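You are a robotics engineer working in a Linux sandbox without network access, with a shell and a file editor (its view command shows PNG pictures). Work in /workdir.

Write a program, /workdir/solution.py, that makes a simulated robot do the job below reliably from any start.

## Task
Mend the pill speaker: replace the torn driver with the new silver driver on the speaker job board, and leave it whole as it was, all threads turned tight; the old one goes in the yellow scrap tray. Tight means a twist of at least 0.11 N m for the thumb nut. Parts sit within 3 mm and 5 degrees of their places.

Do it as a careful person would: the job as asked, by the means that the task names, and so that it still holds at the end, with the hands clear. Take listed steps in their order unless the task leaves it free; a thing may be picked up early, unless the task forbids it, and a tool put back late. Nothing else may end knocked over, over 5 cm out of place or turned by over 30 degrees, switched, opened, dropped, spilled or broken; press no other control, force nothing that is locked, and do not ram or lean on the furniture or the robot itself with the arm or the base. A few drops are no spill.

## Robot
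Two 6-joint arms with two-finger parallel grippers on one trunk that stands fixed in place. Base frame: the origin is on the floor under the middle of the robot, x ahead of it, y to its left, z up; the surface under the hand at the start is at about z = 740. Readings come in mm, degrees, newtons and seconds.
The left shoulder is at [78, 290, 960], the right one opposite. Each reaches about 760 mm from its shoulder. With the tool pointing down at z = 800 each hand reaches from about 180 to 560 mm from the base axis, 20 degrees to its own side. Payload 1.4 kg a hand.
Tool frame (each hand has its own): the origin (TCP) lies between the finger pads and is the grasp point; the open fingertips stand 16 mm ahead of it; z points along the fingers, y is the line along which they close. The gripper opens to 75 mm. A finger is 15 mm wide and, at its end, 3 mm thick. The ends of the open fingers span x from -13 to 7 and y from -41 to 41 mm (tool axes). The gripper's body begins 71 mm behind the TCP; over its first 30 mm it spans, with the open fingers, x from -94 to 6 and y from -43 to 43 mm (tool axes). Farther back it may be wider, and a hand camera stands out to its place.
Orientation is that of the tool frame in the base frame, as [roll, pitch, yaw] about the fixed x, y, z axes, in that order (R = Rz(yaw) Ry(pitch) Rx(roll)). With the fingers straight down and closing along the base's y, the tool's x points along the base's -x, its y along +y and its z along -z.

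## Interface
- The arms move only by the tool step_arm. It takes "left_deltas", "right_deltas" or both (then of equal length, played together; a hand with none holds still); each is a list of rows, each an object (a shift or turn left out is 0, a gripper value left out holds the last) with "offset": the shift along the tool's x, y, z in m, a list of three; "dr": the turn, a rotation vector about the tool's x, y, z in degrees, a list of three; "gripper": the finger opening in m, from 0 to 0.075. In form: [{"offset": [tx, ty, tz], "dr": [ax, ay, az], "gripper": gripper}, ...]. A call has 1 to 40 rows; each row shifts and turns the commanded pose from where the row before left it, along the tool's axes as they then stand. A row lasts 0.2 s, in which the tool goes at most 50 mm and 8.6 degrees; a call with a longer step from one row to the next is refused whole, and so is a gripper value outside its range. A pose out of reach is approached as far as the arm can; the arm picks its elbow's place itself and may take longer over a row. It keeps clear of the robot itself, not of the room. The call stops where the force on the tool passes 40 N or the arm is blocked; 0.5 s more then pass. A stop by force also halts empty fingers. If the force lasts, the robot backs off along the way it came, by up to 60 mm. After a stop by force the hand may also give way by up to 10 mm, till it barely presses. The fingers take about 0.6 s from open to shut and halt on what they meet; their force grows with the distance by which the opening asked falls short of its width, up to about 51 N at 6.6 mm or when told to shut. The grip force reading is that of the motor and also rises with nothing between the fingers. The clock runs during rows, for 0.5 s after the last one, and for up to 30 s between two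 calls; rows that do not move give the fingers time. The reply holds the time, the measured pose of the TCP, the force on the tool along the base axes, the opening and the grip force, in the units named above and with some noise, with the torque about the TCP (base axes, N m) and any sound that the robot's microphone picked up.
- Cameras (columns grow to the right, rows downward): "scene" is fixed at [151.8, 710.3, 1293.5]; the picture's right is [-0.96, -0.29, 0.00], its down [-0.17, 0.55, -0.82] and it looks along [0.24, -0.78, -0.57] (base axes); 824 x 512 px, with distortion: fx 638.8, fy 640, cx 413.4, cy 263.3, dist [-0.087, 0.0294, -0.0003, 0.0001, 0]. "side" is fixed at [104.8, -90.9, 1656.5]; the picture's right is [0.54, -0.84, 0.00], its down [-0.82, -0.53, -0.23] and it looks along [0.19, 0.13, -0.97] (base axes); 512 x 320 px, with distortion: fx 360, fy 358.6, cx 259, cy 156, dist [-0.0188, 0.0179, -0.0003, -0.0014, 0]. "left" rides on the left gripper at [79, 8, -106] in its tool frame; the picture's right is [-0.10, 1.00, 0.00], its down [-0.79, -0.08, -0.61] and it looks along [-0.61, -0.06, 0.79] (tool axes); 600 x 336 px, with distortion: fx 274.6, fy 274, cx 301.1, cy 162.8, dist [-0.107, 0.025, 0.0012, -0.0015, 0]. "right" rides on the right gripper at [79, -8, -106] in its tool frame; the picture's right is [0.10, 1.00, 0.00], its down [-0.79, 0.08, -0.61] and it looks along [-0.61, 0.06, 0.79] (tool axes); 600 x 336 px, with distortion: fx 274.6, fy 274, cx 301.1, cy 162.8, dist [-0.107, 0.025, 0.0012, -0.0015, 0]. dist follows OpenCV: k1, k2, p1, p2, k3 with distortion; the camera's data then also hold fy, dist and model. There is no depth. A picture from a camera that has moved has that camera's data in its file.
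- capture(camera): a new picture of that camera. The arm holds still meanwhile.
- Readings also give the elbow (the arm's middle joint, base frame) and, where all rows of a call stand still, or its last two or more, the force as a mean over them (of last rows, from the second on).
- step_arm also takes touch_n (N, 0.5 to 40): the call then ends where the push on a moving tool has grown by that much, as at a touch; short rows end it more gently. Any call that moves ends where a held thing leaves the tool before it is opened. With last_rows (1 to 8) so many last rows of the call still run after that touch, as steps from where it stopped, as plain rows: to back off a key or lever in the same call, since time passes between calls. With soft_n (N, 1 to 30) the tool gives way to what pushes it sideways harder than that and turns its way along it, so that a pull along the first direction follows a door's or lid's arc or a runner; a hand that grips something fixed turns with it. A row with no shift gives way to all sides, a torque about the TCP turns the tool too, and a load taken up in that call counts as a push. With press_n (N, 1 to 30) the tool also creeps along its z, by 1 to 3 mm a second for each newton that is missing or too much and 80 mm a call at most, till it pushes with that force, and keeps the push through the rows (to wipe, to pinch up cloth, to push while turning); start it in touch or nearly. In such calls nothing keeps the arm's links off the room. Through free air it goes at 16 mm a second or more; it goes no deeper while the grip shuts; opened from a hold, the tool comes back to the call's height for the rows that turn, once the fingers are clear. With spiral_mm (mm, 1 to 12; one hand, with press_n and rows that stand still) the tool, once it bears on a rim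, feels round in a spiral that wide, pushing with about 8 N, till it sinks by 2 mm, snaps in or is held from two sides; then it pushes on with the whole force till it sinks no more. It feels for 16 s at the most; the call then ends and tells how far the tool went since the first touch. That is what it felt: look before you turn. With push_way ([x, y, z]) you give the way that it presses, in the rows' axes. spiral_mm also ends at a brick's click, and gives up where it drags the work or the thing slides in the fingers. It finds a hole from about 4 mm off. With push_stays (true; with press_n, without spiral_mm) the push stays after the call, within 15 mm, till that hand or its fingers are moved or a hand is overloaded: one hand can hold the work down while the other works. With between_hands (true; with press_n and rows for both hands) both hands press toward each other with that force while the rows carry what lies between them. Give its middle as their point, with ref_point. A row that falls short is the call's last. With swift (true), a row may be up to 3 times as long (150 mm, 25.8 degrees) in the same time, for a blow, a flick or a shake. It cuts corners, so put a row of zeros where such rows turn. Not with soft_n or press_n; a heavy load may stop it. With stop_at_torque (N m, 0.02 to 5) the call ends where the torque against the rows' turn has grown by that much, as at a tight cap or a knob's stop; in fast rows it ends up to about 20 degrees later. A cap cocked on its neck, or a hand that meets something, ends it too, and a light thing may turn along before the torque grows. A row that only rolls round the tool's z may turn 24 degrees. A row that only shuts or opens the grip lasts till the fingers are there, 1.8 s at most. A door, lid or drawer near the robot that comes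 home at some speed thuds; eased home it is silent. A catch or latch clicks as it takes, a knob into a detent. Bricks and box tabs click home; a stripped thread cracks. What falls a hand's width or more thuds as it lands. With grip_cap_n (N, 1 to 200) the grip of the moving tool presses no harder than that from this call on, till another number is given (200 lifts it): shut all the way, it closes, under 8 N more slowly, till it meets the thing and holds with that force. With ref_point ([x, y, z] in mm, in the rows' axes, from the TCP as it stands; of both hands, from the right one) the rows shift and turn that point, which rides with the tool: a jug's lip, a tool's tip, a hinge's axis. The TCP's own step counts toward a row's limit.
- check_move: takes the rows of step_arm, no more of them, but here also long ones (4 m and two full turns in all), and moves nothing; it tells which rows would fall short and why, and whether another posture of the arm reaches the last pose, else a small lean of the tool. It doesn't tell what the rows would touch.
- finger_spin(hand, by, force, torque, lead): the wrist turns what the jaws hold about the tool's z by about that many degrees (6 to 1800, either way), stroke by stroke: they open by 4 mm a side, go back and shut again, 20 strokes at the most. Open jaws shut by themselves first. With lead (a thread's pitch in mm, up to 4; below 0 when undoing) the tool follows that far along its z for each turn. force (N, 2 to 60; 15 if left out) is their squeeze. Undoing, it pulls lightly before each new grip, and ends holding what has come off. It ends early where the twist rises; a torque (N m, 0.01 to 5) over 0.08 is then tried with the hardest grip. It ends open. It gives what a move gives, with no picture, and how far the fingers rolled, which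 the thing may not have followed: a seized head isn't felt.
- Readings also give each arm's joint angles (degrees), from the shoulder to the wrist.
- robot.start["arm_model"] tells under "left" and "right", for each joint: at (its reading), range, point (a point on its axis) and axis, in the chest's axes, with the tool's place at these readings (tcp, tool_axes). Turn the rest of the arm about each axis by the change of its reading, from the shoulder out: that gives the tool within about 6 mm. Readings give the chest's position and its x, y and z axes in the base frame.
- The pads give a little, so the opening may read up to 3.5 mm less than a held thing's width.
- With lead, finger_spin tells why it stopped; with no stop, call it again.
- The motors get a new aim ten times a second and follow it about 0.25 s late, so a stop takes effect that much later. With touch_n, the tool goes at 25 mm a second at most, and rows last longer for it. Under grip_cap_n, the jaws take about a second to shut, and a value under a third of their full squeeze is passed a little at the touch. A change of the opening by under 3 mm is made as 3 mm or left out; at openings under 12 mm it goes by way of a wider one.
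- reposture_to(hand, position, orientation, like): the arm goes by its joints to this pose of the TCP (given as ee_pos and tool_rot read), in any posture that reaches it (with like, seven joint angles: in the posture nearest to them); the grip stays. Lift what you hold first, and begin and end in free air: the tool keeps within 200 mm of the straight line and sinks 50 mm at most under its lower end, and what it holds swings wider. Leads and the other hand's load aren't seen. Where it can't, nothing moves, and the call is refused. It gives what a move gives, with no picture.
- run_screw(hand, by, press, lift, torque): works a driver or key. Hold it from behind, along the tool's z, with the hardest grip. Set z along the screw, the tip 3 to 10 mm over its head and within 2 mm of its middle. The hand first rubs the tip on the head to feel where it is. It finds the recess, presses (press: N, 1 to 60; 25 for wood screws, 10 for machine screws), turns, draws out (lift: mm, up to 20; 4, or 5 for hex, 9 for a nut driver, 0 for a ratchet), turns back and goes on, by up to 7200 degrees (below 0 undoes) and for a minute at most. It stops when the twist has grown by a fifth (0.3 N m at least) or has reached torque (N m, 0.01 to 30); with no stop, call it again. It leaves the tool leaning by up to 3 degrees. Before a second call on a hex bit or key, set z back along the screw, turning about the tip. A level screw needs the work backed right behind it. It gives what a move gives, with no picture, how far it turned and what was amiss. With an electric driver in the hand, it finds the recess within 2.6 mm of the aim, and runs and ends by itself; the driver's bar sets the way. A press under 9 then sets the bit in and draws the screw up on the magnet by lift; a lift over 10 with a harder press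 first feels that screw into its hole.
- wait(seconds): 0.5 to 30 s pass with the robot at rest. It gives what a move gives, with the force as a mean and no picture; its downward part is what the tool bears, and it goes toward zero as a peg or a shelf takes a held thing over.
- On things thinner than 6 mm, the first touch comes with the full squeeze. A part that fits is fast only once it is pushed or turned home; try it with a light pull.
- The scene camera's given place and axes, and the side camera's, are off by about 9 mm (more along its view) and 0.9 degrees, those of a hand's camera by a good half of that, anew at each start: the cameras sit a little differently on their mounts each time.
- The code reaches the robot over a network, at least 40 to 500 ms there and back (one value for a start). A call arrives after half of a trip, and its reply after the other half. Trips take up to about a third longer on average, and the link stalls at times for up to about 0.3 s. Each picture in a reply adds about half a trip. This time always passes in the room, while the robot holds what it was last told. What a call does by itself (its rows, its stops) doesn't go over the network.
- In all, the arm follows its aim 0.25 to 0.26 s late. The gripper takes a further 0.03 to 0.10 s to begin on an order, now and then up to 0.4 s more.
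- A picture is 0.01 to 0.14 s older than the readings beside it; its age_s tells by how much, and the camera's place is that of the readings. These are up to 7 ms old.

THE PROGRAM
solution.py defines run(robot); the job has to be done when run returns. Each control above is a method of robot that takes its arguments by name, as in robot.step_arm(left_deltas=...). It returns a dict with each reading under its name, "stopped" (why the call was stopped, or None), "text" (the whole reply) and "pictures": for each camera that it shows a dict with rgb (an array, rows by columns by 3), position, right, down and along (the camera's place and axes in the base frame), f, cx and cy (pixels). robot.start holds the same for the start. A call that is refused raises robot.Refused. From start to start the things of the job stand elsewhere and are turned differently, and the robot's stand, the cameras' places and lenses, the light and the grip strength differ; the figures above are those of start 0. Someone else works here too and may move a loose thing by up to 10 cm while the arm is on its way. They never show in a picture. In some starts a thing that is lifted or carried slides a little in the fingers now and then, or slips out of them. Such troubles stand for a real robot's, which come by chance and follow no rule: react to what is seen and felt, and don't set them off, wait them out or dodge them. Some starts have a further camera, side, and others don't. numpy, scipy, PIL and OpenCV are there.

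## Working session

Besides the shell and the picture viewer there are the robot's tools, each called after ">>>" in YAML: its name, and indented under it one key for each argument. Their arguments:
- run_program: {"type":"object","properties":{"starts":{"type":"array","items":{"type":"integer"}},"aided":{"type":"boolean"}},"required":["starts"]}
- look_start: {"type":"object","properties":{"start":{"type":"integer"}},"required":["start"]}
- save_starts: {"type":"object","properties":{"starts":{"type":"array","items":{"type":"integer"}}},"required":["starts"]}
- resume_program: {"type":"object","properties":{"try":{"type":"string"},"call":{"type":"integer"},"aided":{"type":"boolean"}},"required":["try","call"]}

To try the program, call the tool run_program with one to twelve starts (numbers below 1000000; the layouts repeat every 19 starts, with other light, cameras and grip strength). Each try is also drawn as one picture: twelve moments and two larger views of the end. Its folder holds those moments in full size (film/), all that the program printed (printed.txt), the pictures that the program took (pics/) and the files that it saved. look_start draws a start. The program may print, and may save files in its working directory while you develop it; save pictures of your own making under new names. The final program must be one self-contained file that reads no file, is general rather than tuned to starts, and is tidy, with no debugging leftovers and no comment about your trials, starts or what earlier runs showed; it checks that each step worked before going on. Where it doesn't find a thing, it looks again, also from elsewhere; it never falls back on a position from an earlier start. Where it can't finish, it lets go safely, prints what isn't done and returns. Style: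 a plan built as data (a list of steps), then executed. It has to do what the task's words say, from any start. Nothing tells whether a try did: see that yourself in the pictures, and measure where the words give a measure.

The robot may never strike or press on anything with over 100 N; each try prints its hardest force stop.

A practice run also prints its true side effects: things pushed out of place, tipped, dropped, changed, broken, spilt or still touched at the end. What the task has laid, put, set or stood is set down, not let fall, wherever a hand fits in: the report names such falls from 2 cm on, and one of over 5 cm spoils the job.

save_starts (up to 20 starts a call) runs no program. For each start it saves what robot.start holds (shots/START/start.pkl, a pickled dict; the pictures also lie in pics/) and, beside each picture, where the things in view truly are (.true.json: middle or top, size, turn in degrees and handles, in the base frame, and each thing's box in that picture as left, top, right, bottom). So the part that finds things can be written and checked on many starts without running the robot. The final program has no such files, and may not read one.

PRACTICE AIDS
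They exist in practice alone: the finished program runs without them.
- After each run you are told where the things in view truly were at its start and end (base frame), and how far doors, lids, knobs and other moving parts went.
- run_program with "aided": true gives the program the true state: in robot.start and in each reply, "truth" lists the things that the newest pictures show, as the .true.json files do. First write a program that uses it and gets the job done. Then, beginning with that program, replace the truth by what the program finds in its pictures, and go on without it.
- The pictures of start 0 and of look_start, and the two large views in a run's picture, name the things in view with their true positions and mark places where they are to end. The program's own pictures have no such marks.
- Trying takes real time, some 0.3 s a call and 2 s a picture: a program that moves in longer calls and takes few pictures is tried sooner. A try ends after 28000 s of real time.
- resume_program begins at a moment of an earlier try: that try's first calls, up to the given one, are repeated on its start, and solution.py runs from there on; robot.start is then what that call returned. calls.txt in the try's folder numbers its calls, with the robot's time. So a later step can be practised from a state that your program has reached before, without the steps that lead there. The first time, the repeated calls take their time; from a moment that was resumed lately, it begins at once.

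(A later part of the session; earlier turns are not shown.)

```bash
cd /workdir; cat > tools/base1.py <<'E'
import numpy as np, pickle, os
from scipy.spatial.transform import Rotation as Rot
np.set_printoptions(precision=1, suppress=True, linewidth=200)
J=[0,1,3,4,5,6]
def rpy(a): return Rot.from_euler('xyz', a, degrees=True).as_matrix()
def rz(a): return Rot.from_euler('z', a, degrees=True).as_matrix()
def down(yaw, pitch=0): return rz(yaw) @ Rot.from_euler('y', -pitch, degrees=True).as_matrix() @ np.diag([-1., 1, -1])
class Kin:
    def __init__(s,m,chest,axes):
        A=np.array(axes).T; chest=np.array(chest)
        s.at=np.array(m['at'])[J]; s.pt=np.array(m['point'])[J]@A.T+chest; s.ax=np.array(m['axis'])[J]@A.T
        s.ax/=np.linalg.norm(s.ax,axis=1)[:,None]
        s.tcp=A@np.array(m['tcp'])+chest; s.R0=Rot.from_matrix(A@np.array(m['tool_axes']).T).as_matrix()
    def fk(s,q):
        R=np.eye(3);t=np.zeros(3);ax=[];pt=[]
        for i in range(6):
            ax.append(R@s.ax[i]);pt.append(R@s.pt[i]+t)
            Ri=Rot.from_rotvec(s.ax[i]*np.radians(q[i]-s.at[i])).as_matrix()
            t=R@(s.pt[i]-Ri@s.pt[i])+t; R=R@Ri
        p=R@s.tcp+t
        Jm=np.array([np.r_[np.cross(a,p-o),a] for a,o in zip(ax,pt)]).T
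        return p,R@s.R0,Jm
    def ik(s,p,R,q):
        q=np.array(q,float)
        for _ in range(40):
            pp,RR,Jm=s.fk(q)
            e=np.r_[p-pp,Rot.from_matrix(R@RR.T).as_rotvec()]
            d=np.degrees(np.linalg.solve(Jm,e)); q+=d*min(1,15/(abs(d).max()+1e-9))
            if abs(e).max()<1e-5:break
        return q
BAND=np.array([.38,1.15,.85,.65,.62,.65]); BIAS=np.array([-.1,-.3,0,-.1,0,-.1])
LOG=[]
class Arm:
    def __init__(s, robot, side, cmd=None):
        s.r, s.side = robot, side
        s.last = robot.start
        s.p, s.R = s.pose() if cmd is None else cmd
        s.k = Kin(*MODEL(side))
        s.quiet = False
    def pose(s, rep=None):
        rep = rep or s.last
        return np.array(rep[s.side + '_ee_pos']), rpy(rep[s.side + '_tool_rot'])
    def q(s):
        return s.k.ik(*s.pose(), np.array(s.last[s.side+'_joint angles'])[J])
    def rows(s, p, R, step=30, turn=7, grip=None):
        rv = Rot.from_matrix(s.R.T @ R).as_rotvec(degrees=True)
        n = max(1, int(np.ceil(max(np.linalg.norm(p - s.p) / step, np.linalg.norm(rv) / turn))))
        rows = []; Rc = s.R.copy(); d = (p - s.p) / n
        for i in range(n):
            row = {'offset': (Rc.T @ d / 1000).tolist(), 'dr': (rv / n).tolist()}
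            if grip is not None: row['gripper'] = grip / 1000
            rows.append(row); Rc = Rc @ Rot.from_rotvec(rv / n, degrees=True).as_matrix()
        return rows
    def go(s, p, R=None, step=30, turn=7, grip=None, hold=0, show=True, **kw):
        p = np.array(p, float); R = s.R if R is None else R
        rows = s.rows(p, R, step, turn, grip) + [{'offset': [0, 0, 0]}] * hold
        for i in range(0,len(rows),40):
            rep = s.r.step_arm(**{s.side + '_deltas': rows[i:i+40]}, **kw)
        s.last = rep; s.p, s.R = p, R
        if show or rep['stopped']: s.show('go')
        return rep
    def settle(s, p, R, n=5, tol=0.08):
        p=np.array(p,float)
        q=s.q(); qt=s.k.ik(p,R,q); prev=np.zeros(6)
        for it in range(n):
            q=s.q(); qc=s.k.ik(s.p,s.R,q); e=qt-q
            mp,mR=s.pose()
            if np.linalg.norm(mp-p)<0.7 and abs(e).max()<0.3: break
            sg=np.where(abs(e)>tol,np.sign(e),0)
            new=np.where(sg==0, qc, np.where(sg==prev, qc+e, qt+BIAS+sg*BAND*0.85))
            prev=np.where(sg==0,prev,sg)
            pp,RR,_=s.k.fk(new)
            s.go(pp,RR,step=10,turn=3,hold=1,show=False)
        mp,mR=s.pose()
        print('settle',s.side,it,'err',mp-p,Rot.from_matrix(mR @ R.T).as_rotvec(degrees=True))
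    def show(s, tag):
        rep = s.last; mp, mR = s.pose()
        print(tag, s.side[0], rep['time'], 'at', mp, 'err', mp - s.p, Rot.from_matrix(mR @ s.R.T).as_rotvec(degrees=True), 'F', rep[s.side + '_contact_force'], 'w', rep[s.side + '_width'], rep[s.side + '_finger_force'], rep['stopped'] or '', rep.get('sound',''))
    def grip(s, w, **kw):
        s.last = s.r.step_arm(**{s.side + '_deltas': [{'gripper': w / 1000}]}, **kw); s.show('grip')
    def snap(s, cam=None):
        rep = s.r.capture(camera=cam or s.side)
        LOG.append(({k:v for k,v in s.last.items() if k!='pictures'}, rep))
        return rep
def thing(rep, name):
    for t in rep['truth']:
        if t['name'] == name: return t
def tr(rep, only=None):
    for t in rep.get('truth',[]):
        if t['name'] not in ('solder reel','wooden caddy','flux tin','speaker leaflet','speaker job board','yellow scrap tray','scrap tray','parts rest','blue cloth') and (only is None or any(o in t['name'] for o in only)):
            print('   ', *[v for k,v in t.items() if only is None or k in('name','centre','yaw','tilt')])
E
cat tools/base1.py > solution.py; cat >> solution.py <<'E'
def run(robot):
    global MODEL
    MODEL=lambda side:(robot.start['arm_model'][side],robot.start['chest position'],robot.start['chest axes'])
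    L = Arm(robot, 'left'); Rr = Arm(robot, 'right')
    g = thing(robot.start, 'pill speaker grille')
    c = np.array(g['centre']); c[2]=0; yaw = g['yaw'] + 180
    u = rz(yaw)[:,0]; Z=np.array([0,0,1.])
    print(robot.check_move(left_deltas=[{'offset':[-0.9,0,0]}])['text'][:400])
    RL=down(yaw-180,45); RR=down(yaw,38)
    L.go(c+u*120+Z*950, RL)
    Rr.go(c-u*40+Z*880, RR); Rr.settle(c-u*40+Z*840, RR); Rr.snap()
    Rr.go(Rr.p-Z*60, step=8); Rr.settle(c-u*40+Z*769, RR); Rr.snap(); Rr.snap('scene')
    Rr.grip(0); tr(Rr.snap(),['pill'])
    Rr.go(Rr.p-Z*40, step=5); tr(Rr.snap('scene'),['pill'])
    L.go(c+u*30+Z*860); L.settle(c+u*30+Z*840, RL); L.snap()
    L.go(L.p-Z*35, step=8); L.settle(c+u*30+Z*797, RL); L.snap(); L.snap('scene')
    L.grip(0)
    for k in range(7):
        L.go(L.p+Z*15, step=3); Rr.last=L.last; Rr.show('  hold')
        tr(L.snap('scene'),['pill'])
        if L.pose()[0][2]>830: break
    pickle.dump(LOG, open('log.pkl', 'wb'))
E
```

```text
(no output)
```

>>> run_program:
  starts: [0]
  aided: true

```text
start 0: the program ran to its end; ended at 66 s after 51 calls; force stops 0; side effects: pill case is still touched; pill grille is still touched; picture: runs/005_start0/film.png
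truly, at the start (base frame, mm): pill speaker housing middle [405.0, 91.0, 776.0], turned -109.0 degrees; silver driver middle [323.0, 259.0, 762.0], turned -83.0 degrees; pill speaker grille middle [405.0, 91.0, 790.0], turned -109.0 degrees; yellow scrap tray top [291.0, -118.0, 753.0], turned 148.0 degrees; scrap tray middle [291.0, -118.0, 759.0], turned -32.0 degrees; speaker job board middle [315.0, 46.0, 744.0], turned -89.0 degrees; parts rest middle [220.0, 44.0, 756.0], turned -89.0 degrees; solder reel middle [181.0, -340.0, 754.0], turned -85.0 degrees; speaker leaflet middle [612.0, 61.0, 873.0], turned -90.0 degrees; solder reel middle [181.0, -426.0, 754.0], turned -94.0 degrees; wooden caddy middle [421.0, -430.0, 762.0], turned -90.0 degrees
truly, at the end (base frame, mm): pill speaker housing middle [408.0, 125.0, 795.0], turned -106.0 degrees; silver driver middle [323.0, 259.0, 762.0], turned -83.0 degrees; driver gasket middle [408.0, 123.0, 806.0], turned -106.0 degrees; clamp plate middle [407.0, 121.0, 815.0], turned -106.0 degrees; thumb nut middle [432.0, 209.0, 834.0], turned -106.0 degrees; pill speaker grille middle [406.0, 119.0, 832.0], turned -105.0 degrees; torn driver middle [421.0, 170.0, 802.0], turned -106.0 degrees; yellow scrap tray top [292.0, -117.0, 753.0], turned 148.0 degrees; speaker job board middle [315.0, 46.0, 744.0], turned -89.0 degrees; parts rest middle [220.0, 45.0, 756.0], turned -89.0 degrees; speaker leaflet middle [612.0, 61.0, 873.0], turned -90.0 degrees; scrap tray middle [292.0, -117.0, 759.0], turned -32.0 degrees; blue cloth middle [597.0, 384.0, 762.0], its own corners [[616.0, 322.0, 741.0], [536.0, 291.0, 758.0], [568.0, 447.0, 741.0], [738.0, 339.0, 760.0]], 19% lying open
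.8 -2.8 10. ] [1.8 0.4 4.4] F [-1.1, -1.5, 2.9] w 75.0 0.0  
settle left 4 err [-4.9  0.6 -6.3] [0.9 2.3 5.1]
grip l 50.5 at [411.9 119.6 790.6] err [-0.5 -0.3  3.8] [ 2.5 -0.4  4.4] F [-3.0, 0.5, 2.3] w 59.7 51.1  
go l 52.2 at [410.7 120.5 790.7] err [ -1.7   0.6 -11.1] [ 2.7 -0.   4.3] F [-0.9, -0.5, -4.7] w 59.3 50.0  
  hold r 52.2 at [394.2  55.8 766.7] err [-0.5 -4.3 22.2] [-0.2  0.8 -0.6] F [-5.7, -8.6, 13.7] w 58.0 50.8  
    pill speaker housing [406.0, 95.0, 777.0] -109.0 0
    pill speaker grille [405.0, 95.0, 790.0] -109.0 0
go l 54.3 at [409.3 122.9 791.8] err [ -3.1   3.  -25. ] [3.7 0.6 4.1] F [-0.8, -0.5, -9.5] w 58.7 45.6  
  hold r 54.3 at [394.2  57.8 766.6] err [-0.5 -2.3 22.1] [0.4 0.6 0.1] F [-4.8, -8.1, 13.1] w 58.0 51.0  
    pill speaker housing [405.0, 97.0, 777.0] -109.0 0
    pill speaker grille [405.0, 97.0, 790.0] -109.0 0
go l 56.4 at [409.7 126.3 793.9] err [ -2.7   6.4 -37.9] [4.9 0.7 4. ] F [1.8, 0.7, -11.9] w 58.3 44.1  
  hold r 56.4 at [395.3  61.8 767.1] err [ 0.6  1.7 22.6] [1.4 0.4 0.1] F [-4.7, -6.2, 12.0] w 58.0 50.9  
    pill speaker housing [406.0, 101.0, 778.0] -108.0 1
    pill speaker grille [405.0, 101.0, 792.0] -108.0 1
go l 58.5 at [410.3 135.9 801.9] err [ -2.1  16.  -44.9] [7.6 0.2 3.5] F [1.0, 1.5, -14.8] w 58.1 42.7  
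  hold r 58.5 at [398.3  73.6 770.7] err [ 3.6 13.5 26.2] [ 4.3 -0.5  0.4] F [-4.6, -4.9, 8.7] w 58.0 51.0  
    pill speaker housing [408.0, 113.0, 784.0] -108.0 4
    pill speaker grille [407.0, 112.0, 798.0] -108.0 4
go l 60.6 at [411.8 139.4 809. ] err [ -0.6  19.5 -52.8] [8.9 0.2 3.2] F [2.5, 1.6, -16.6] w 57.8 41.8  
  hold r 60.6 at [401.   78.5 774.4] err [ 6.3 18.4 29.9] [ 5.7 -1.1  0.8] F [-4.1, -4.8, 7.9] w 58.0 51.2  
    pill speaker housing [410.0, 118.0, 790.0] -107.0 7
    pill speaker grille [409.0, 116.0, 804.0] -108.0 7
go l 63.3 at [408.9 143.2 824. ] err [ -3.5  23.3 -52.8] [10.4  1.5  3.6] F [1.6, 1.1, -15.2] w 57.3 49.8  
  hold r 63.3 at [402.5  84.3 778.1] err [ 7.8 24.2 33.6] [ 6.6 -2.2  1.6] F [-3.9, -3.3, 7.0] w 58.0 50.8  
    pill speaker housing [408.0, 125.0, 796.0] -106.0 10
    pill speaker grille [406.0, 120.0, 816.0] -105.0 14
go l 65.4 at [407.2 140.6 842. ] err [ -5.2  20.7 -49.8] [10.1  2.1  3.6] F [0.3, 1.3, -13.6] w 57.1 48.8  
  hold r 65.4 at [403.2  84.1 777.6] err [ 8.5 24.  33.1] [ 5.8 -2.7  1.4] F [-3.4, -2.7, 10.6] w 58.0 50.5  
    pill speaker housing [408.0, 125.0, 795.0] -106.0 10
    pill speaker grille [406.0, 119.0, 832.0] -105.0 20
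```

```bash
cd /workdir; head -32 runs/005_start0/printed.txt | cut -c1-250; ls runs/005_start0/pics/*_scene.png | tr '\n' ' '; python3 -c "
import cv2,glob,numpy as np
fs=sorted(glob.glob('runs/005_start0/pics/*_scene.png'))
ims=[cv2.resize(cv2.imread(f)[60:420,170:570],None,fx=1.5,fy=1.5,interpolation=cv2.INTER_CUBIC) for f in [fs[i] for i in (1,3,5,7,9,10)]]
cv2.imwrite('tmp/a.png',np.vstack([np.hstack(ims[:3]),np.hstack(ims[3:])]))"
```

```text
left hand would fall short: row 1 (row 1: joint 4 at its end (1 is at the shoulder); short by 880.0 mm and 0.0 degrees; no clear posture reaches the last pose from here)
go l 4.3 at [436.5 202.9 952.6] err [-7.6 -1.6  2.6] [3.2 1.  4.8] F [-7.6, -1.4, -0.9] w 75.0 0.0  
go r 7.4 at [393.   44.1 884. ] err [ 1.  -9.1  4. ] [-1.1  0.9 -2.4] F [-2.4, -0.4, 1.2] w 75.0 0.1  
settle right 4 err [ 0.2 -0.3  0.1] [-0.1  0.   0.1]
go r 17.1 at [396.2  57.8 802.8] err [ 3.8 -0.9  8.8] [-0.  -1.  -0.2] F [1.1, -1.5, 2.6] w 75.0 0.1  
settle right 4 err [-0.9 -0.1 -1.1] [-0.2  0.1  0.1]
grip r 26.1 at [392.6  52.  768.5] err [ -2.1  -8.1 -16. ] [-1.5  0.9 -1.1] F [-0.2, 0.3, 0.0] w 58.0 51.1  
    pill speaker housing [404.0, 91.0, 777.0] -110.0 0
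    pill speaker grille [404.0, 91.0, 790.0] -110.0 0
go r 28.8 at [392.1  52.7 766.9] err [-2.6 -7.4 22.4] [-1.4  1.  -1. ] F [-5.7, -9.0, 16.0] w 58.0 51.3  
    pill speaker housing [404.0, 91.0, 776.0] -110.0 0
    pill speaker grille [404.0, 91.0, 790.0] -110.0 0
go l 31.1 at [412.  121.1 863.1] err [-2.8  1.7  3.1] [2.9 0.9 3.4] F [1.1, -0.4, 1.3] w 75.0 0.1  
settle left 4 err [-1.6  2.  -0.6] [0.9 1.1 5.1]
go l 40.8 at [413.3 121.5 809.3] err [-1.8 -2.8 10. ] [1.8 0.4 4.4] F [-1.1, -1.5, 2.9] w 75.0 0.0  
settle left 4 err [-4.9  0.6 -6.3] [0.9 2.3 5.1]
grip l 50.5 at [411.9 119.6 790.6] err [-0.5 -0.3  3.8] [ 2.5 -0.4  4.4] F [-3.0, 0.5, 2.3] w 59.7 51.1  
go l 52.2 at [410.7 120.5 790.7] err [ -1.7   0.6 -11.1] [ 2.7 -0.   4.3] F [-0.9, -0.5, -4.7] w 59.3 50.0  
  hold r 52.2 at [394.2  55.8 766.7] err [-0.5 -4.3 22.2] [-0.2  0.8 -0.6] F [-5.7, -8.6, 13.7] w 58.0 50.8  
    pill speaker housing [406.0, 95.0, 777.0] -109.0 0
    pill speaker grille [405.0, 95.0, 790.0] -109.0 0
go l 54.3 at [409.3 122.9 791.8] err [ -3.1   3.  -25. ] [3.7 0.6 4.1] F [-0.8, -0.5, -9.5] w 58.7 45.6  
  hold r 54.3 at [394.2  57.8 766.6] err [-0.5 -2.3 22.1] [0.4 0.6 0.1] F [-4.8, -8.1, 13.1] w 58.0 51.0  
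    pill speaker housing [405.0, 97.0, 777.0] -109.0 0
    pill speaker grille [405.0, 97.0, 790.0] -109.0 0
go l 56.4 at [409.7 126.3 793.9] err [ -2.7   6.4 -37.9] [4.9 0.7 4. ] F [1.8, 0.7, -11.9] w 58.3 44.1  
  hold r 56.4 at [395.3  61.8 767.1] err [ 0.6  1.7 22.6] [1.4 0.4 0.1] F [-4.7, -6.2, 12.0] w 58.0 50.9  
    pill speaker housing [406.0, 101.0, 778.0] -108.0 1
    pill speaker grille [405.0, 101.0, 792.0] -108.0 1
go l 58.5 at [410.3 135.9 801.9] err [ -2.1  16.  -44.9] [7.6 0.2 3.5] F [1.0, 1.5, -14.8] w 58.1 42.7  
  hold r 58.5 at [398.3  73.6 770.7] err [ 3.6 13.5 26.2] [ 4.3 -0.5  0.4] F [-4.6, -4.9, 8.7] w 58.0 51.0  
    pill speaker housing [408.0, 113.0, 784.0] -108.0 4
runs/005_start0/pics/000_scene.png runs/005_start0/pics/021_scene.png runs/005_start0/pics/025_scene.png runs/005_start0/pics/043_scene.png runs/005_start0/pics/046_scene.png runs/005_start0/pics/048_scene.png runs/005_start0/pics/050_scene.png runs/005_start0/pics/052_scene.png runs/005_start0/pics/054_scene.png runs/005_start0/pics/056_scene.png runs/005_start0/pics/058_scene.png 
```

View /workdir/tmp/a.png

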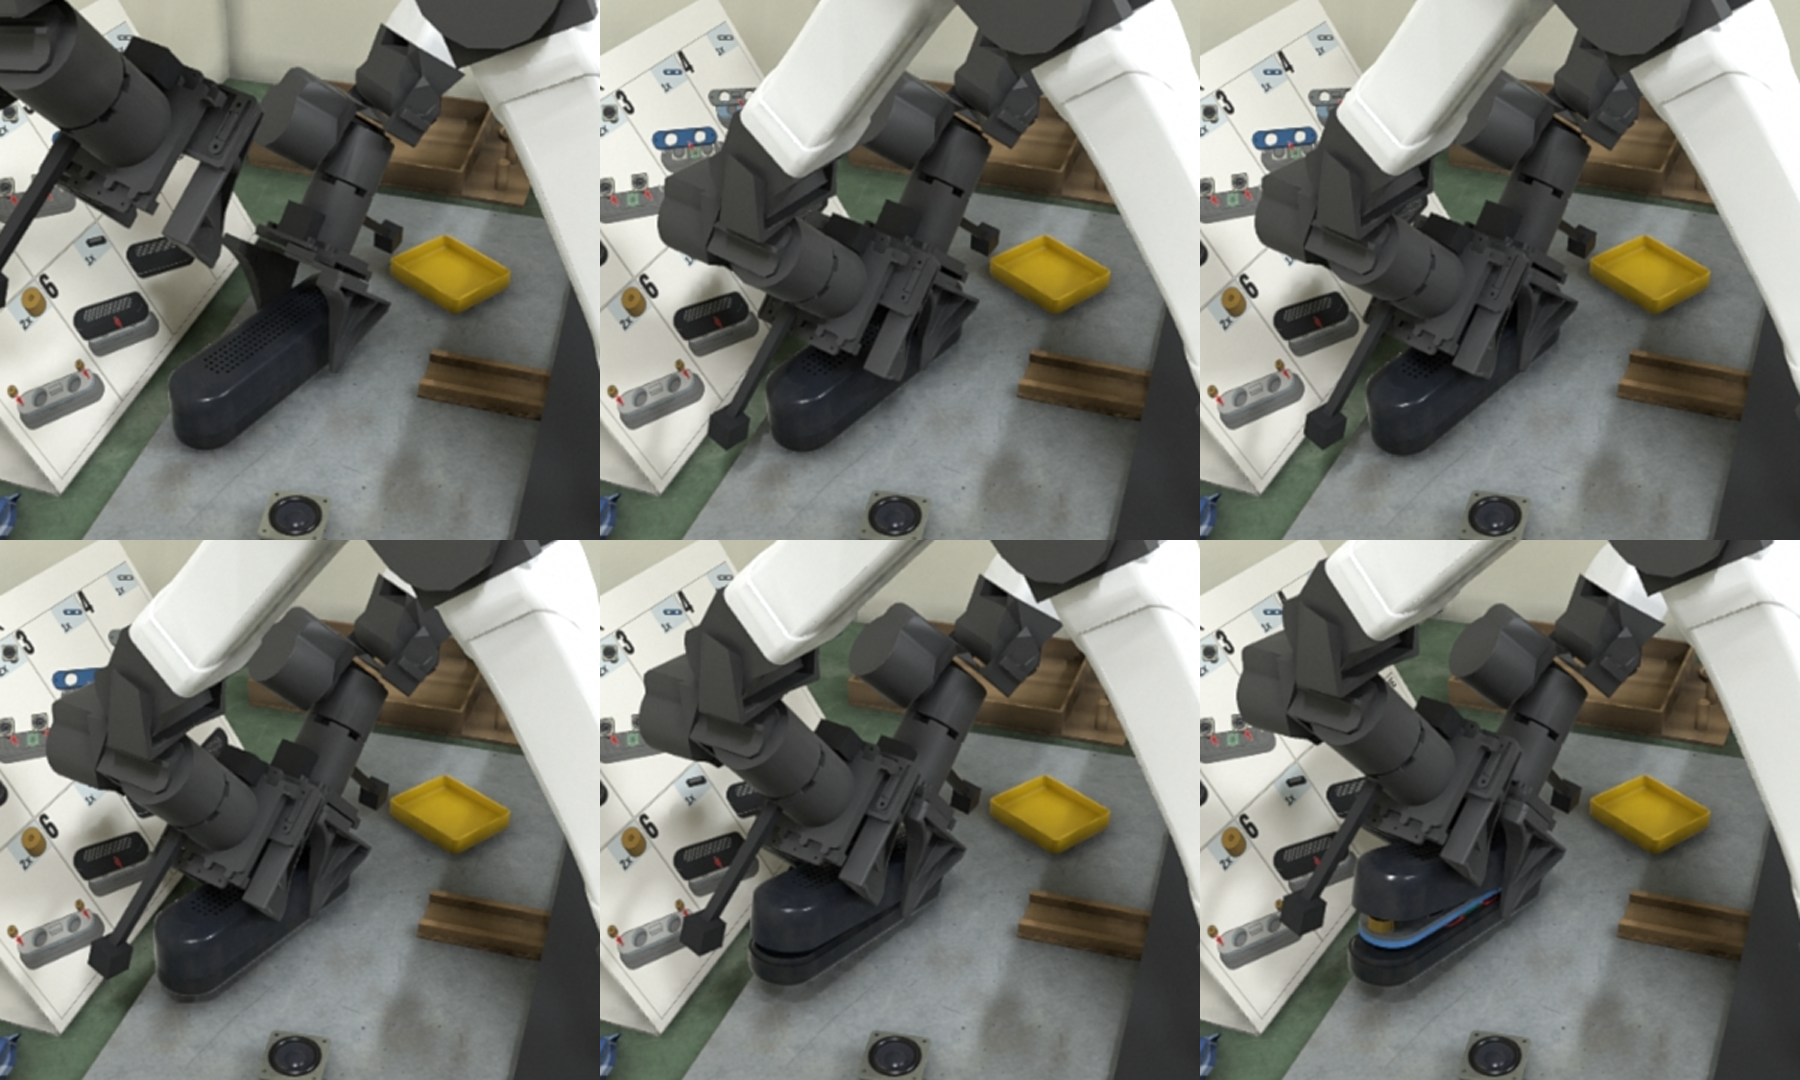

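```bash
cd /workdir; tail -3 runs/005_start0/calls.txt; cat tools/base1.py > solution.py; cat >> solution.py <<'E'
def run(robot):
    global MODEL
    st=pickle.load(open('/workdir/shots/0/start.pkl','rb'))
    MODEL=lambda side:(st['arm_model'][side],st['chest position'],st['chest axes'])
    print(list(robot.start))
    c = np.array([405.,91,0]); yaw = 71
    u = rz(yaw)[:,0]; Z=np.array([0,0,1.])
    L = Arm(robot, 'left'); Rr = Arm(robot, 'right')
    for a,e,r in((L,[-5.2,20.7,-49.8],[10.1,2.1,3.6]),(Rr,[8.5,24,33.1],[5.8,-2.7,1.4])):
        a.p=a.p-e; a.R=Rot.from_rotvec(r,degrees=True).as_matrix().T@a.R
    L.go(L.p-Z*45,step=5); Rr.go(Rr.p+Z*25,step=5)
    Rr.grip(75); Rr.go(Rr.p+Z*60-u*30,step=10); Rr.go([250,-250,950],down(0))
    L.go(L.p+Z*80,step=5); tr(L.snap('scene'),['pill'])
    L.go([300,330,900],down(-90,20)); L.snap('scene')
    L.go([250,330,810],down(-90,20),step=10); L.go(L.p-Z*55,step=5); L.grip(75); L.go(L.p+Z*130); tr(L.snap('scene'))
    for y,p,z,du in((-109,0,900,0),(-109,0,850,0),(-109,0,840,60),(-109,0,840,-60),(-19,0,900,0),(-19,0,850,0),(-19,0,840,70),(-19,0,840,-70)):
        L.go(c+u*(du+15)+Z*z+rz(y)[:,0]*(30 if y==-19 else 0),down(y,p),hold=2,show=False); rep=L.snap()
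    tr(rep)
    L.go([300,250,950],down(0)); tr(L.snap('scene')); L.snap('side')
    pickle.dump(LOG, open('log.pkl', 'wb'))
E
```

```text
49 63.5 s capture
50 65.4 s step_arm
51 65.6 s capture
```

>>> resume_program:
  try: "005_start0"
  call: 50
  aided: true

```text
start 0: the program ran to its end; ended at 116 s after 33 calls; force stops 0; side effects: none; picture: runs/006_start0/film.png
truly, at the start (base frame, mm): pill speaker housing middle [405.0, 91.0, 776.0], turned -109.0 degrees; silver driver middle [323.0, 259.0, 762.0], turned -83.0 degrees; pill speaker grille middle [405.0, 91.0, 790.0], turned -109.0 degrees; yellow scrap tray top [291.0, -118.0, 753.0], turned 148.0 degrees; scrap tray middle [291.0, -118.0, 759.0], turned -32.0 degrees; speaker job board middle [315.0, 46.0, 744.0], turned -89.0 degrees; parts rest middle [220.0, 44.0, 756.0], turned -89.0 degrees; solder reel middle [181.0, -340.0, 754.0], turned -85.0 degrees; speaker leaflet middle [612.0, 61.0, 873.0], turned -90.0 degrees; solder reel middle [181.0, -426.0, 754.0], turned -94.0 degrees; wooden caddy middle [421.0, -430.0, 762.0], turned -90.0 degrees
truly, at the end (base frame, mm): pill speaker housing middle [409.0, 120.0, 776.0], turned -105.0 degrees; silver driver middle [323.0, 259.0, 762.0], turned -83.0 degrees; silver driver middle [396.0, 74.0, 775.0], turned -105.0 degrees; driver gasket middle [409.0, 120.0, 787.0], turned -105.0 degrees; clamp plate middle [409.0, 120.0, 796.0], turned -105.0 degrees; thumb nut middle [433.0, 210.0, 799.0], turned -105.0 degrees; thumb nut middle [385.0, 30.0, 799.0], turned -105.0 degrees; pill speaker grille middle [248.0, 299.0, 768.0], turned -86.0 degrees; torn driver middle [421.0, 167.0, 775.0], turned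 -105.0 degrees; yellow scrap tray top [292.0, -117.0, 753.0], turned 148.0 degrees; solder reel middle [181.0, -340.0, 754.0], turned -85.0 degrees; scrap tray middle [292.0, -117.0, 759.0], turned -32.0 degrees; solder reel middle [181.0, -426.0, 754.0], turned -94.0 degrees; speaker job board middle [315.0, 46.0, 744.0], turned -89.0 degrees; parts rest middle [220.0, 45.0, 756.0], turned -89.0 degrees; wooden caddy middle [421.0, -430.0, 762.0], turned -90.0 degrees
] [1.6 0.8 4.9] F [-0.1, 1.3, 5.5] w 75.0 0.1  
go l 92.1 at [239.2 314.1 888.6] err [-10.8 -15.9   3.6] [ 1.7 -0.4  4.2] F [-0.5, 0.8, -2.6] w 75.0 0.1  
    pill speaker housing [409.0, 120.0, 776.0] [230.0, 58.0, 55.0] -105.0 0 [749.0, 804.0]
    silver driver [323.0, 259.0, 762.0] [46.0, 46.0, 25.0] -83.0 0 [749.0, 774.0]
    silver driver [396.0, 74.0, 775.0] [46.0, 46.0, 25.0] -105.0 0 [762.0, 787.0]
    driver gasket [409.0, 120.0, 787.0] [212.0, 50.0, 5.0] -105.0 0 [785.0, 790.0]
    clamp plate [409.0, 120.0, 796.0] [212.0, 50.0, 13.0] -105.0 0 [790.0, 803.0]
    thumb nut [433.0, 210.0, 799.0] [21.0, 21.0, 10.0] -105.0 0 [794.0, 804.0]
    thumb nut [385.0, 30.0, 799.0] [21.0, 21.0, 10.0] -105.0 0 [794.0, 804.0]
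    pill speaker grille [248.0, 299.0, 768.0] [230.0, 58.0, 38.0] -86.0 0 [749.0, 787.0]
    torn driver [421.0, 167.0, 775.0] [46.0, 46.0, 25.0] -105.0 0 [762.0, 787.0]
    pill speaker housing [409.0, 120.0, 776.0] [230.0, 58.0, 55.0] -105.0 0 [749.0, 804.0]
    silver driver [323.0, 259.0, 762.0] [46.0, 46.0, 25.0] -83.0 0 [749.0, 774.0]
    silver driver [396.0, 74.0, 775.0] [46.0, 46.0, 25.0] -105.0 0 [762.0, 787.0]
    driver gasket [409.0, 120.0, 787.0] [212.0, 50.0, 5.0] -105.0 0 [785.0, 790.0]
    clamp plate [409.0, 120.0, 796.0] [212.0, 50.0, 13.0] -105.0 0 [790.0, 803.0]
    thumb nut [433.0, 210.0, 799.0] [21.0, 21.0, 10.0] -105.0 0 [794.0, 804.0]
    thumb nut [385.0, 30.0, 799.0] [21.0, 21.0, 10.0] -105.0 0 [794.0, 804.0]
    pill speaker grille [248.0, 299.0, 768.0] [230.0, 58.0, 38.0] -86.0 0 [749.0, 787.0]
    torn driver [421.0, 167.0, 775.0] [46.0, 46.0, 25.0] -105.0 0 [762.0, 787.0]
go l 115.7 at [296.5 231.3 954.9] err [ -3.5 -18.7   4.9] [1.1 0.1 5. ] F [2.4, -1.2, 0.9] w 75.0 0.1  
    pill speaker housing [409.0, 120.0, 776.0] [230.0, 58.0, 55.0] -105.0 0 [749.0, 804.0]
    silver driver [323.0, 259.0, 762.0] [46.0, 46.0, 25.0] -83.0 0 [749.0, 774.0]
    silver driver [396.0, 74.0, 775.0] [46.0, 46.0, 25.0] -105.0 0 [762.0, 787.0]
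    driver gasket [409.0, 120.0, 787.0] [212.0, 50.0, 5.0] -105.0 0 [785.0, 790.0]
    clamp plate [409.0, 120.0, 796.0] [212.0, 50.0, 13.0] -105.0 0 [790.0, 803.0]
    thumb nut [433.0, 210.0, 799.0] [21.0, 21.0, 10.0] -105.0 0 [794.0, 804.0]
    thumb nut [385.0, 30.0, 799.0] [21.0, 21.0, 10.0] -105.0 0 [794.0, 804.0]
    pill speaker grille [248.0, 299.0, 768.0] [230.0, 58.0, 38.0] -86.0 0 [749.0, 787.0]
    torn driver [421.0, 167.0, 775.0] [46.0, 46.0, 25.0] -105.0 0 [762.0, 787.0]
```

```bash
cd /workdir; grep -E "^(go|grip)" runs/006_start0/printed.txt | cut -c1-150; python3 -c "
import cv2,glob,numpy as np
fs=sorted(glob.glob('runs/006_start0/pics/*_left.png'))[-8:]
print(fs)
ims=[cv2.resize(cv2.imread(f),None,fx=1.5,fy=1.5,interpolation=cv2.INTER_CUBIC) for f in fs]
cv2.imwrite('tmp/a.png',np.vstack([np.hstack(ims[i:i+2]) for i in (0,2)]))
cv2.imwrite('tmp/b.png',np.vstack([np.hstack(ims[i:i+2]) for i in (4,6)]))"
```

```text
go l 67.9 at [407.  140.7 837.8] err [-5.6 20.8 -9. ] [8.3 1.8 4.5] F [6.0, 5.7, 3.5] w 57.1 48.7  
go r 69.7 at [401.2  75.2 775.8] err [ 6.5 15.4  6.5] [ 3.2 -2.3  1.3] F [2.4, 3.1, -0.3] w 58.0 50.2  
grip r 70.8 at [397.9  73.  775.6] err [ 3.2 13.2  6.3] [ 2.6 -1.4  1.2] F [1.3, 2.4, 0.8] w 74.8 0.0  
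go r 73.0 at [387.7  38.6 824.4] err [ 2.8  7.2 -4.9] [ 0.5 -0.2 -0.3] F [3.0, 4.0, -1.6] w 74.8 0.1  
go r 76.2 at [ 250.4 -247.   943.5] err [ 0.4  3.  -6.5] [0.8 0.2 0.8] F [-0.6, -0.3, -2.7] w 74.8 0.1  
go l 80.2 at [410.7 118.1 910.8] err [ -1.9  -1.8 -16. ] [2.4 2.3 4.2] F [-0.2, 0.8, -2.5] w 57.1 48.6  
go l 82.9 at [286.1 310.  908.8] err [-13.9 -20.    8.8] [0.3 1.3 4.9] F [3.3, 0.2, 0.3] w 57.1 49.2  
go l 86.2 at [241.7 322.1 826.6] err [-8.3 -7.9 16.6] [ 3.3 -0.5  5.3] F [-0.8, 3.8, 8.1] w 57.1 49.2  
go l 89.2 at [244.9 319.  775.2] err [ -5.1 -11.   20.2] [ 1.8 -0.8  5.2] F [-2.3, 0.1, 23.5] w 57.1 48.8  
grip l 90.3 at [236.  317.3 766.1] err [-14.  -12.7  11.1] [1.6 0.8 4.9] F [-0.1, 1.3, 5.5] w 75.0 0.1  
go l 92.1 at [239.2 314.1 888.6] err [-10.8 -15.9   3.6] [ 1.7 -0.4  4.2] F [-0.5, 0.8, -2.6] w 75.0 0.1  
go l 115.7 at [296.5 231.3 954.9] err [ -3.5 -18.7   4.9] [1.1 0.1 5. ] F [2.4, -1.2, 0.9] w 75.0 0.1  
['runs/006_start0/pics/081_left.png', 'runs/006_start0/pics/084_left.png', 'runs/006_start0/pics/086_left.png', 'runs/006_start0/pics/088_left.png', 'runs/006_start0/pics/091_left.png', 'runs/006_start0/pics/093_left.png', 'runs/006_start0/pics/095_left.png', 'runs/006_start0/pics/098_left.png']
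```

View /workdir/tmp/a.png

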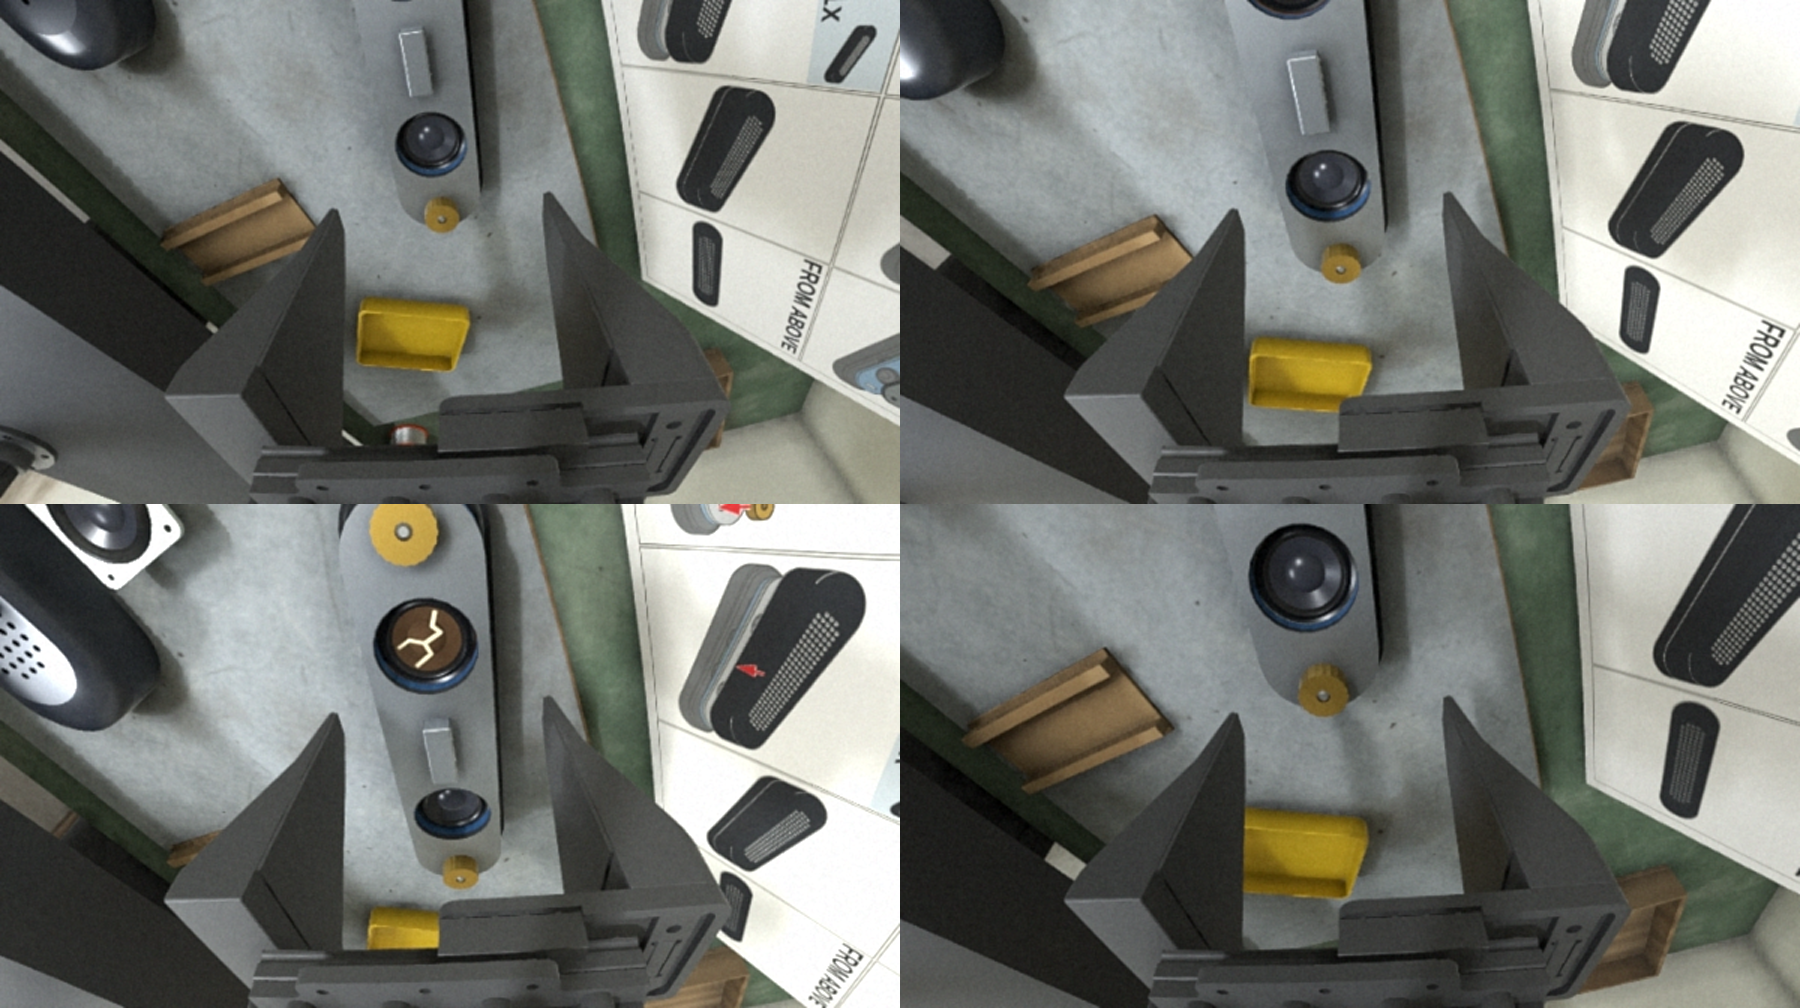

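View /workdir/tmp/b.png

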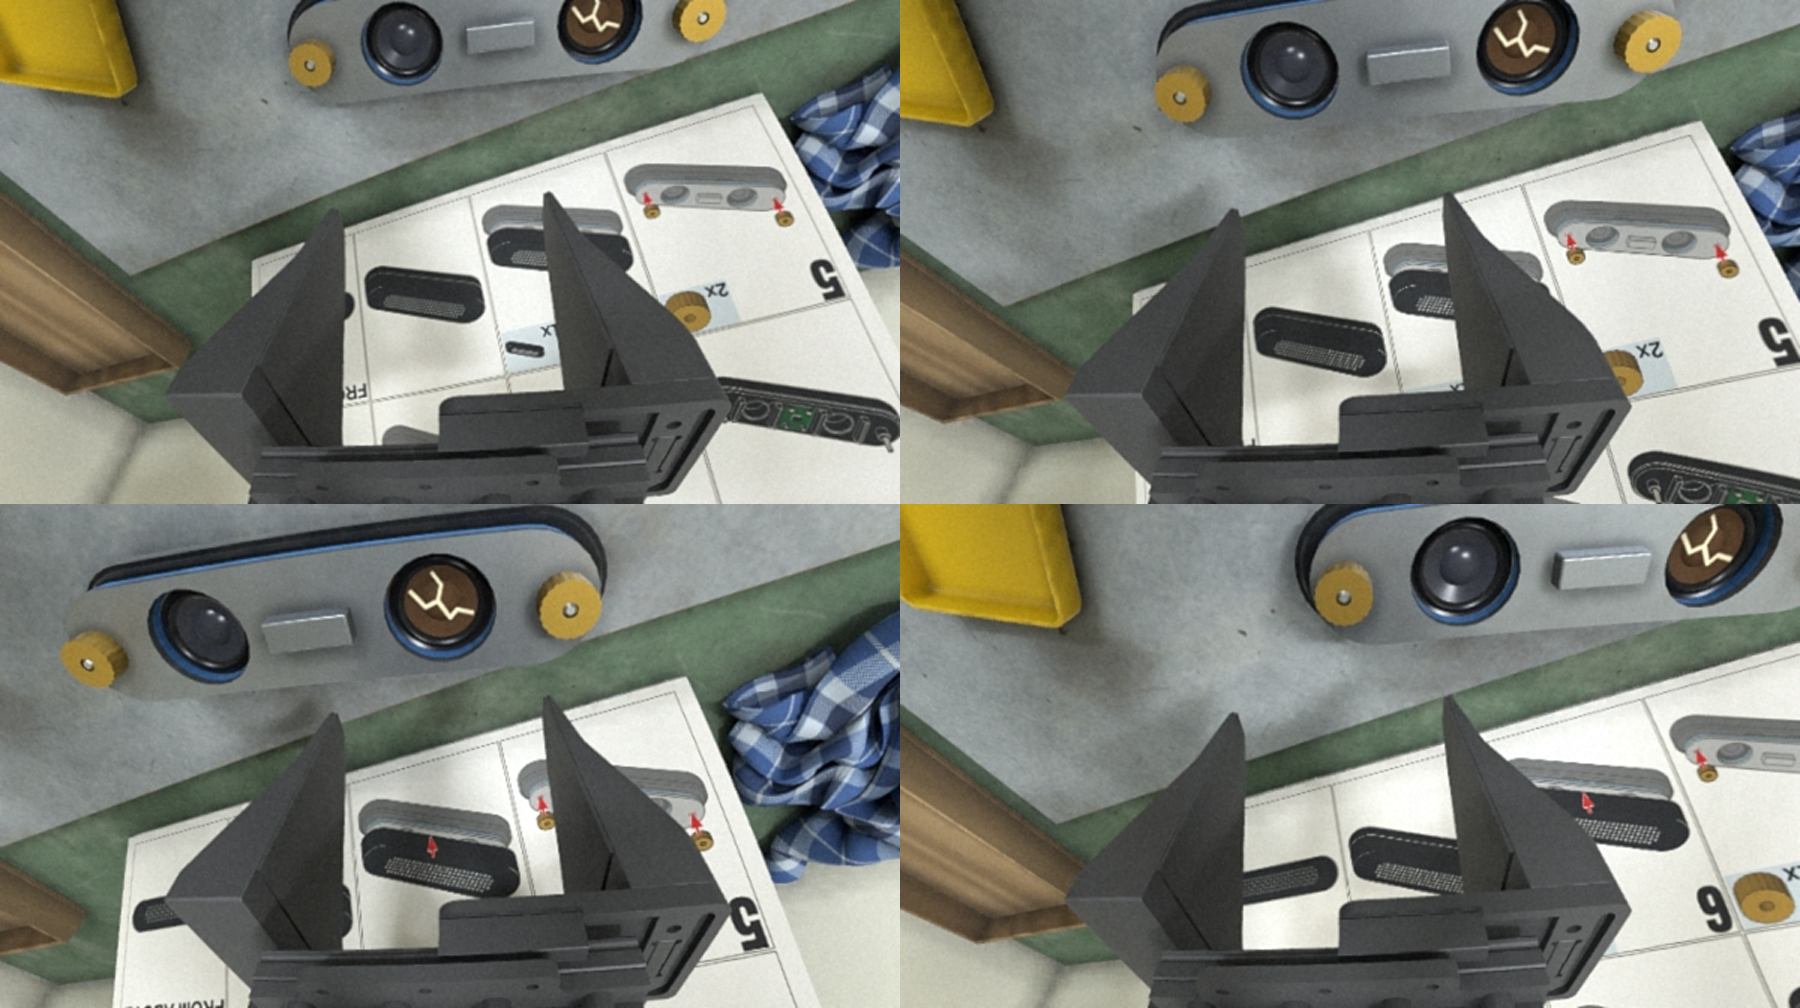

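```bash
cd /workdir
cat tools/base1.py > solution.py; cat >> solution.py <<'E'
def run(robot):
    global MODEL
    MODEL=lambda side:(robot.start['arm_model'][side],robot.start['chest position'],robot.start['chest axes'])
    L = Arm(robot, 'left'); Rr = Arm(robot, 'right')
    g = thing(robot.start, 'pill speaker grille')
    c = np.array(g['centre']); c[2]=809
    rng=np.random.default_rng(1)
    lo=np.array([-140,-80,8,-84,8,-112]); hi=np.array([160,110,170,84,172,112])
    out=[]
    for A,O,sg,N in ((L,Rr,1,22),(Rr,L,-1,8)):
        O.go([230,-sg*330,980],down(0),show=False)
        views=[]
        while len(views)<N:
            yaw=sg*rng.uniform(-125,50); R=Rot.from_rotvec(np.r_[rng.normal(0,7,2),0],degrees=True).as_matrix()@down(yaw,rng.uniform(-25,10))
            d=rng.uniform(185,250); look=R@np.array([-0.35,0,0.93])
            p=c+np.r_[rng.normal(0,12,2),0]-look*d-R@np.array([79,0,-106.])
            q=A.k.ik(p,R,A.q())
            if p[2]>850 and np.linalg.norm(A.k.fk(q)[0]-p)<0.1 and (q>lo).all() and (q<hi).all() and p[0]<c[0]+25: views.append((yaw*sg,p,R))
        views.sort(key=lambda v:-v[0])
        for i,(_,p,R) in enumerate(views):
            A.go(p,R,hold=3,show=False); rep=A.snap(); out.append((A.side,A.p,A.R,A.last,rep))
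            if i%5==2:
                for s in (1,-1):
                    q=A.k.ik(p,R,A.q()); pp,RR,_=A.k.fk(q+s*np.array([3,-3,3,2,3,3]))
                    A.go(pp,RR,show=False); A.go(p,R,step=10,turn=2,hold=3,show=False); rep=A.snap(); out.append((A.side,A.p,A.R,A.last,rep))
        A.go([230,sg*330,980],down(0),show=False)
    pickle.dump((robot.start,out), open('log.pkl', 'wb'))
E
```

```text
(no output)
```

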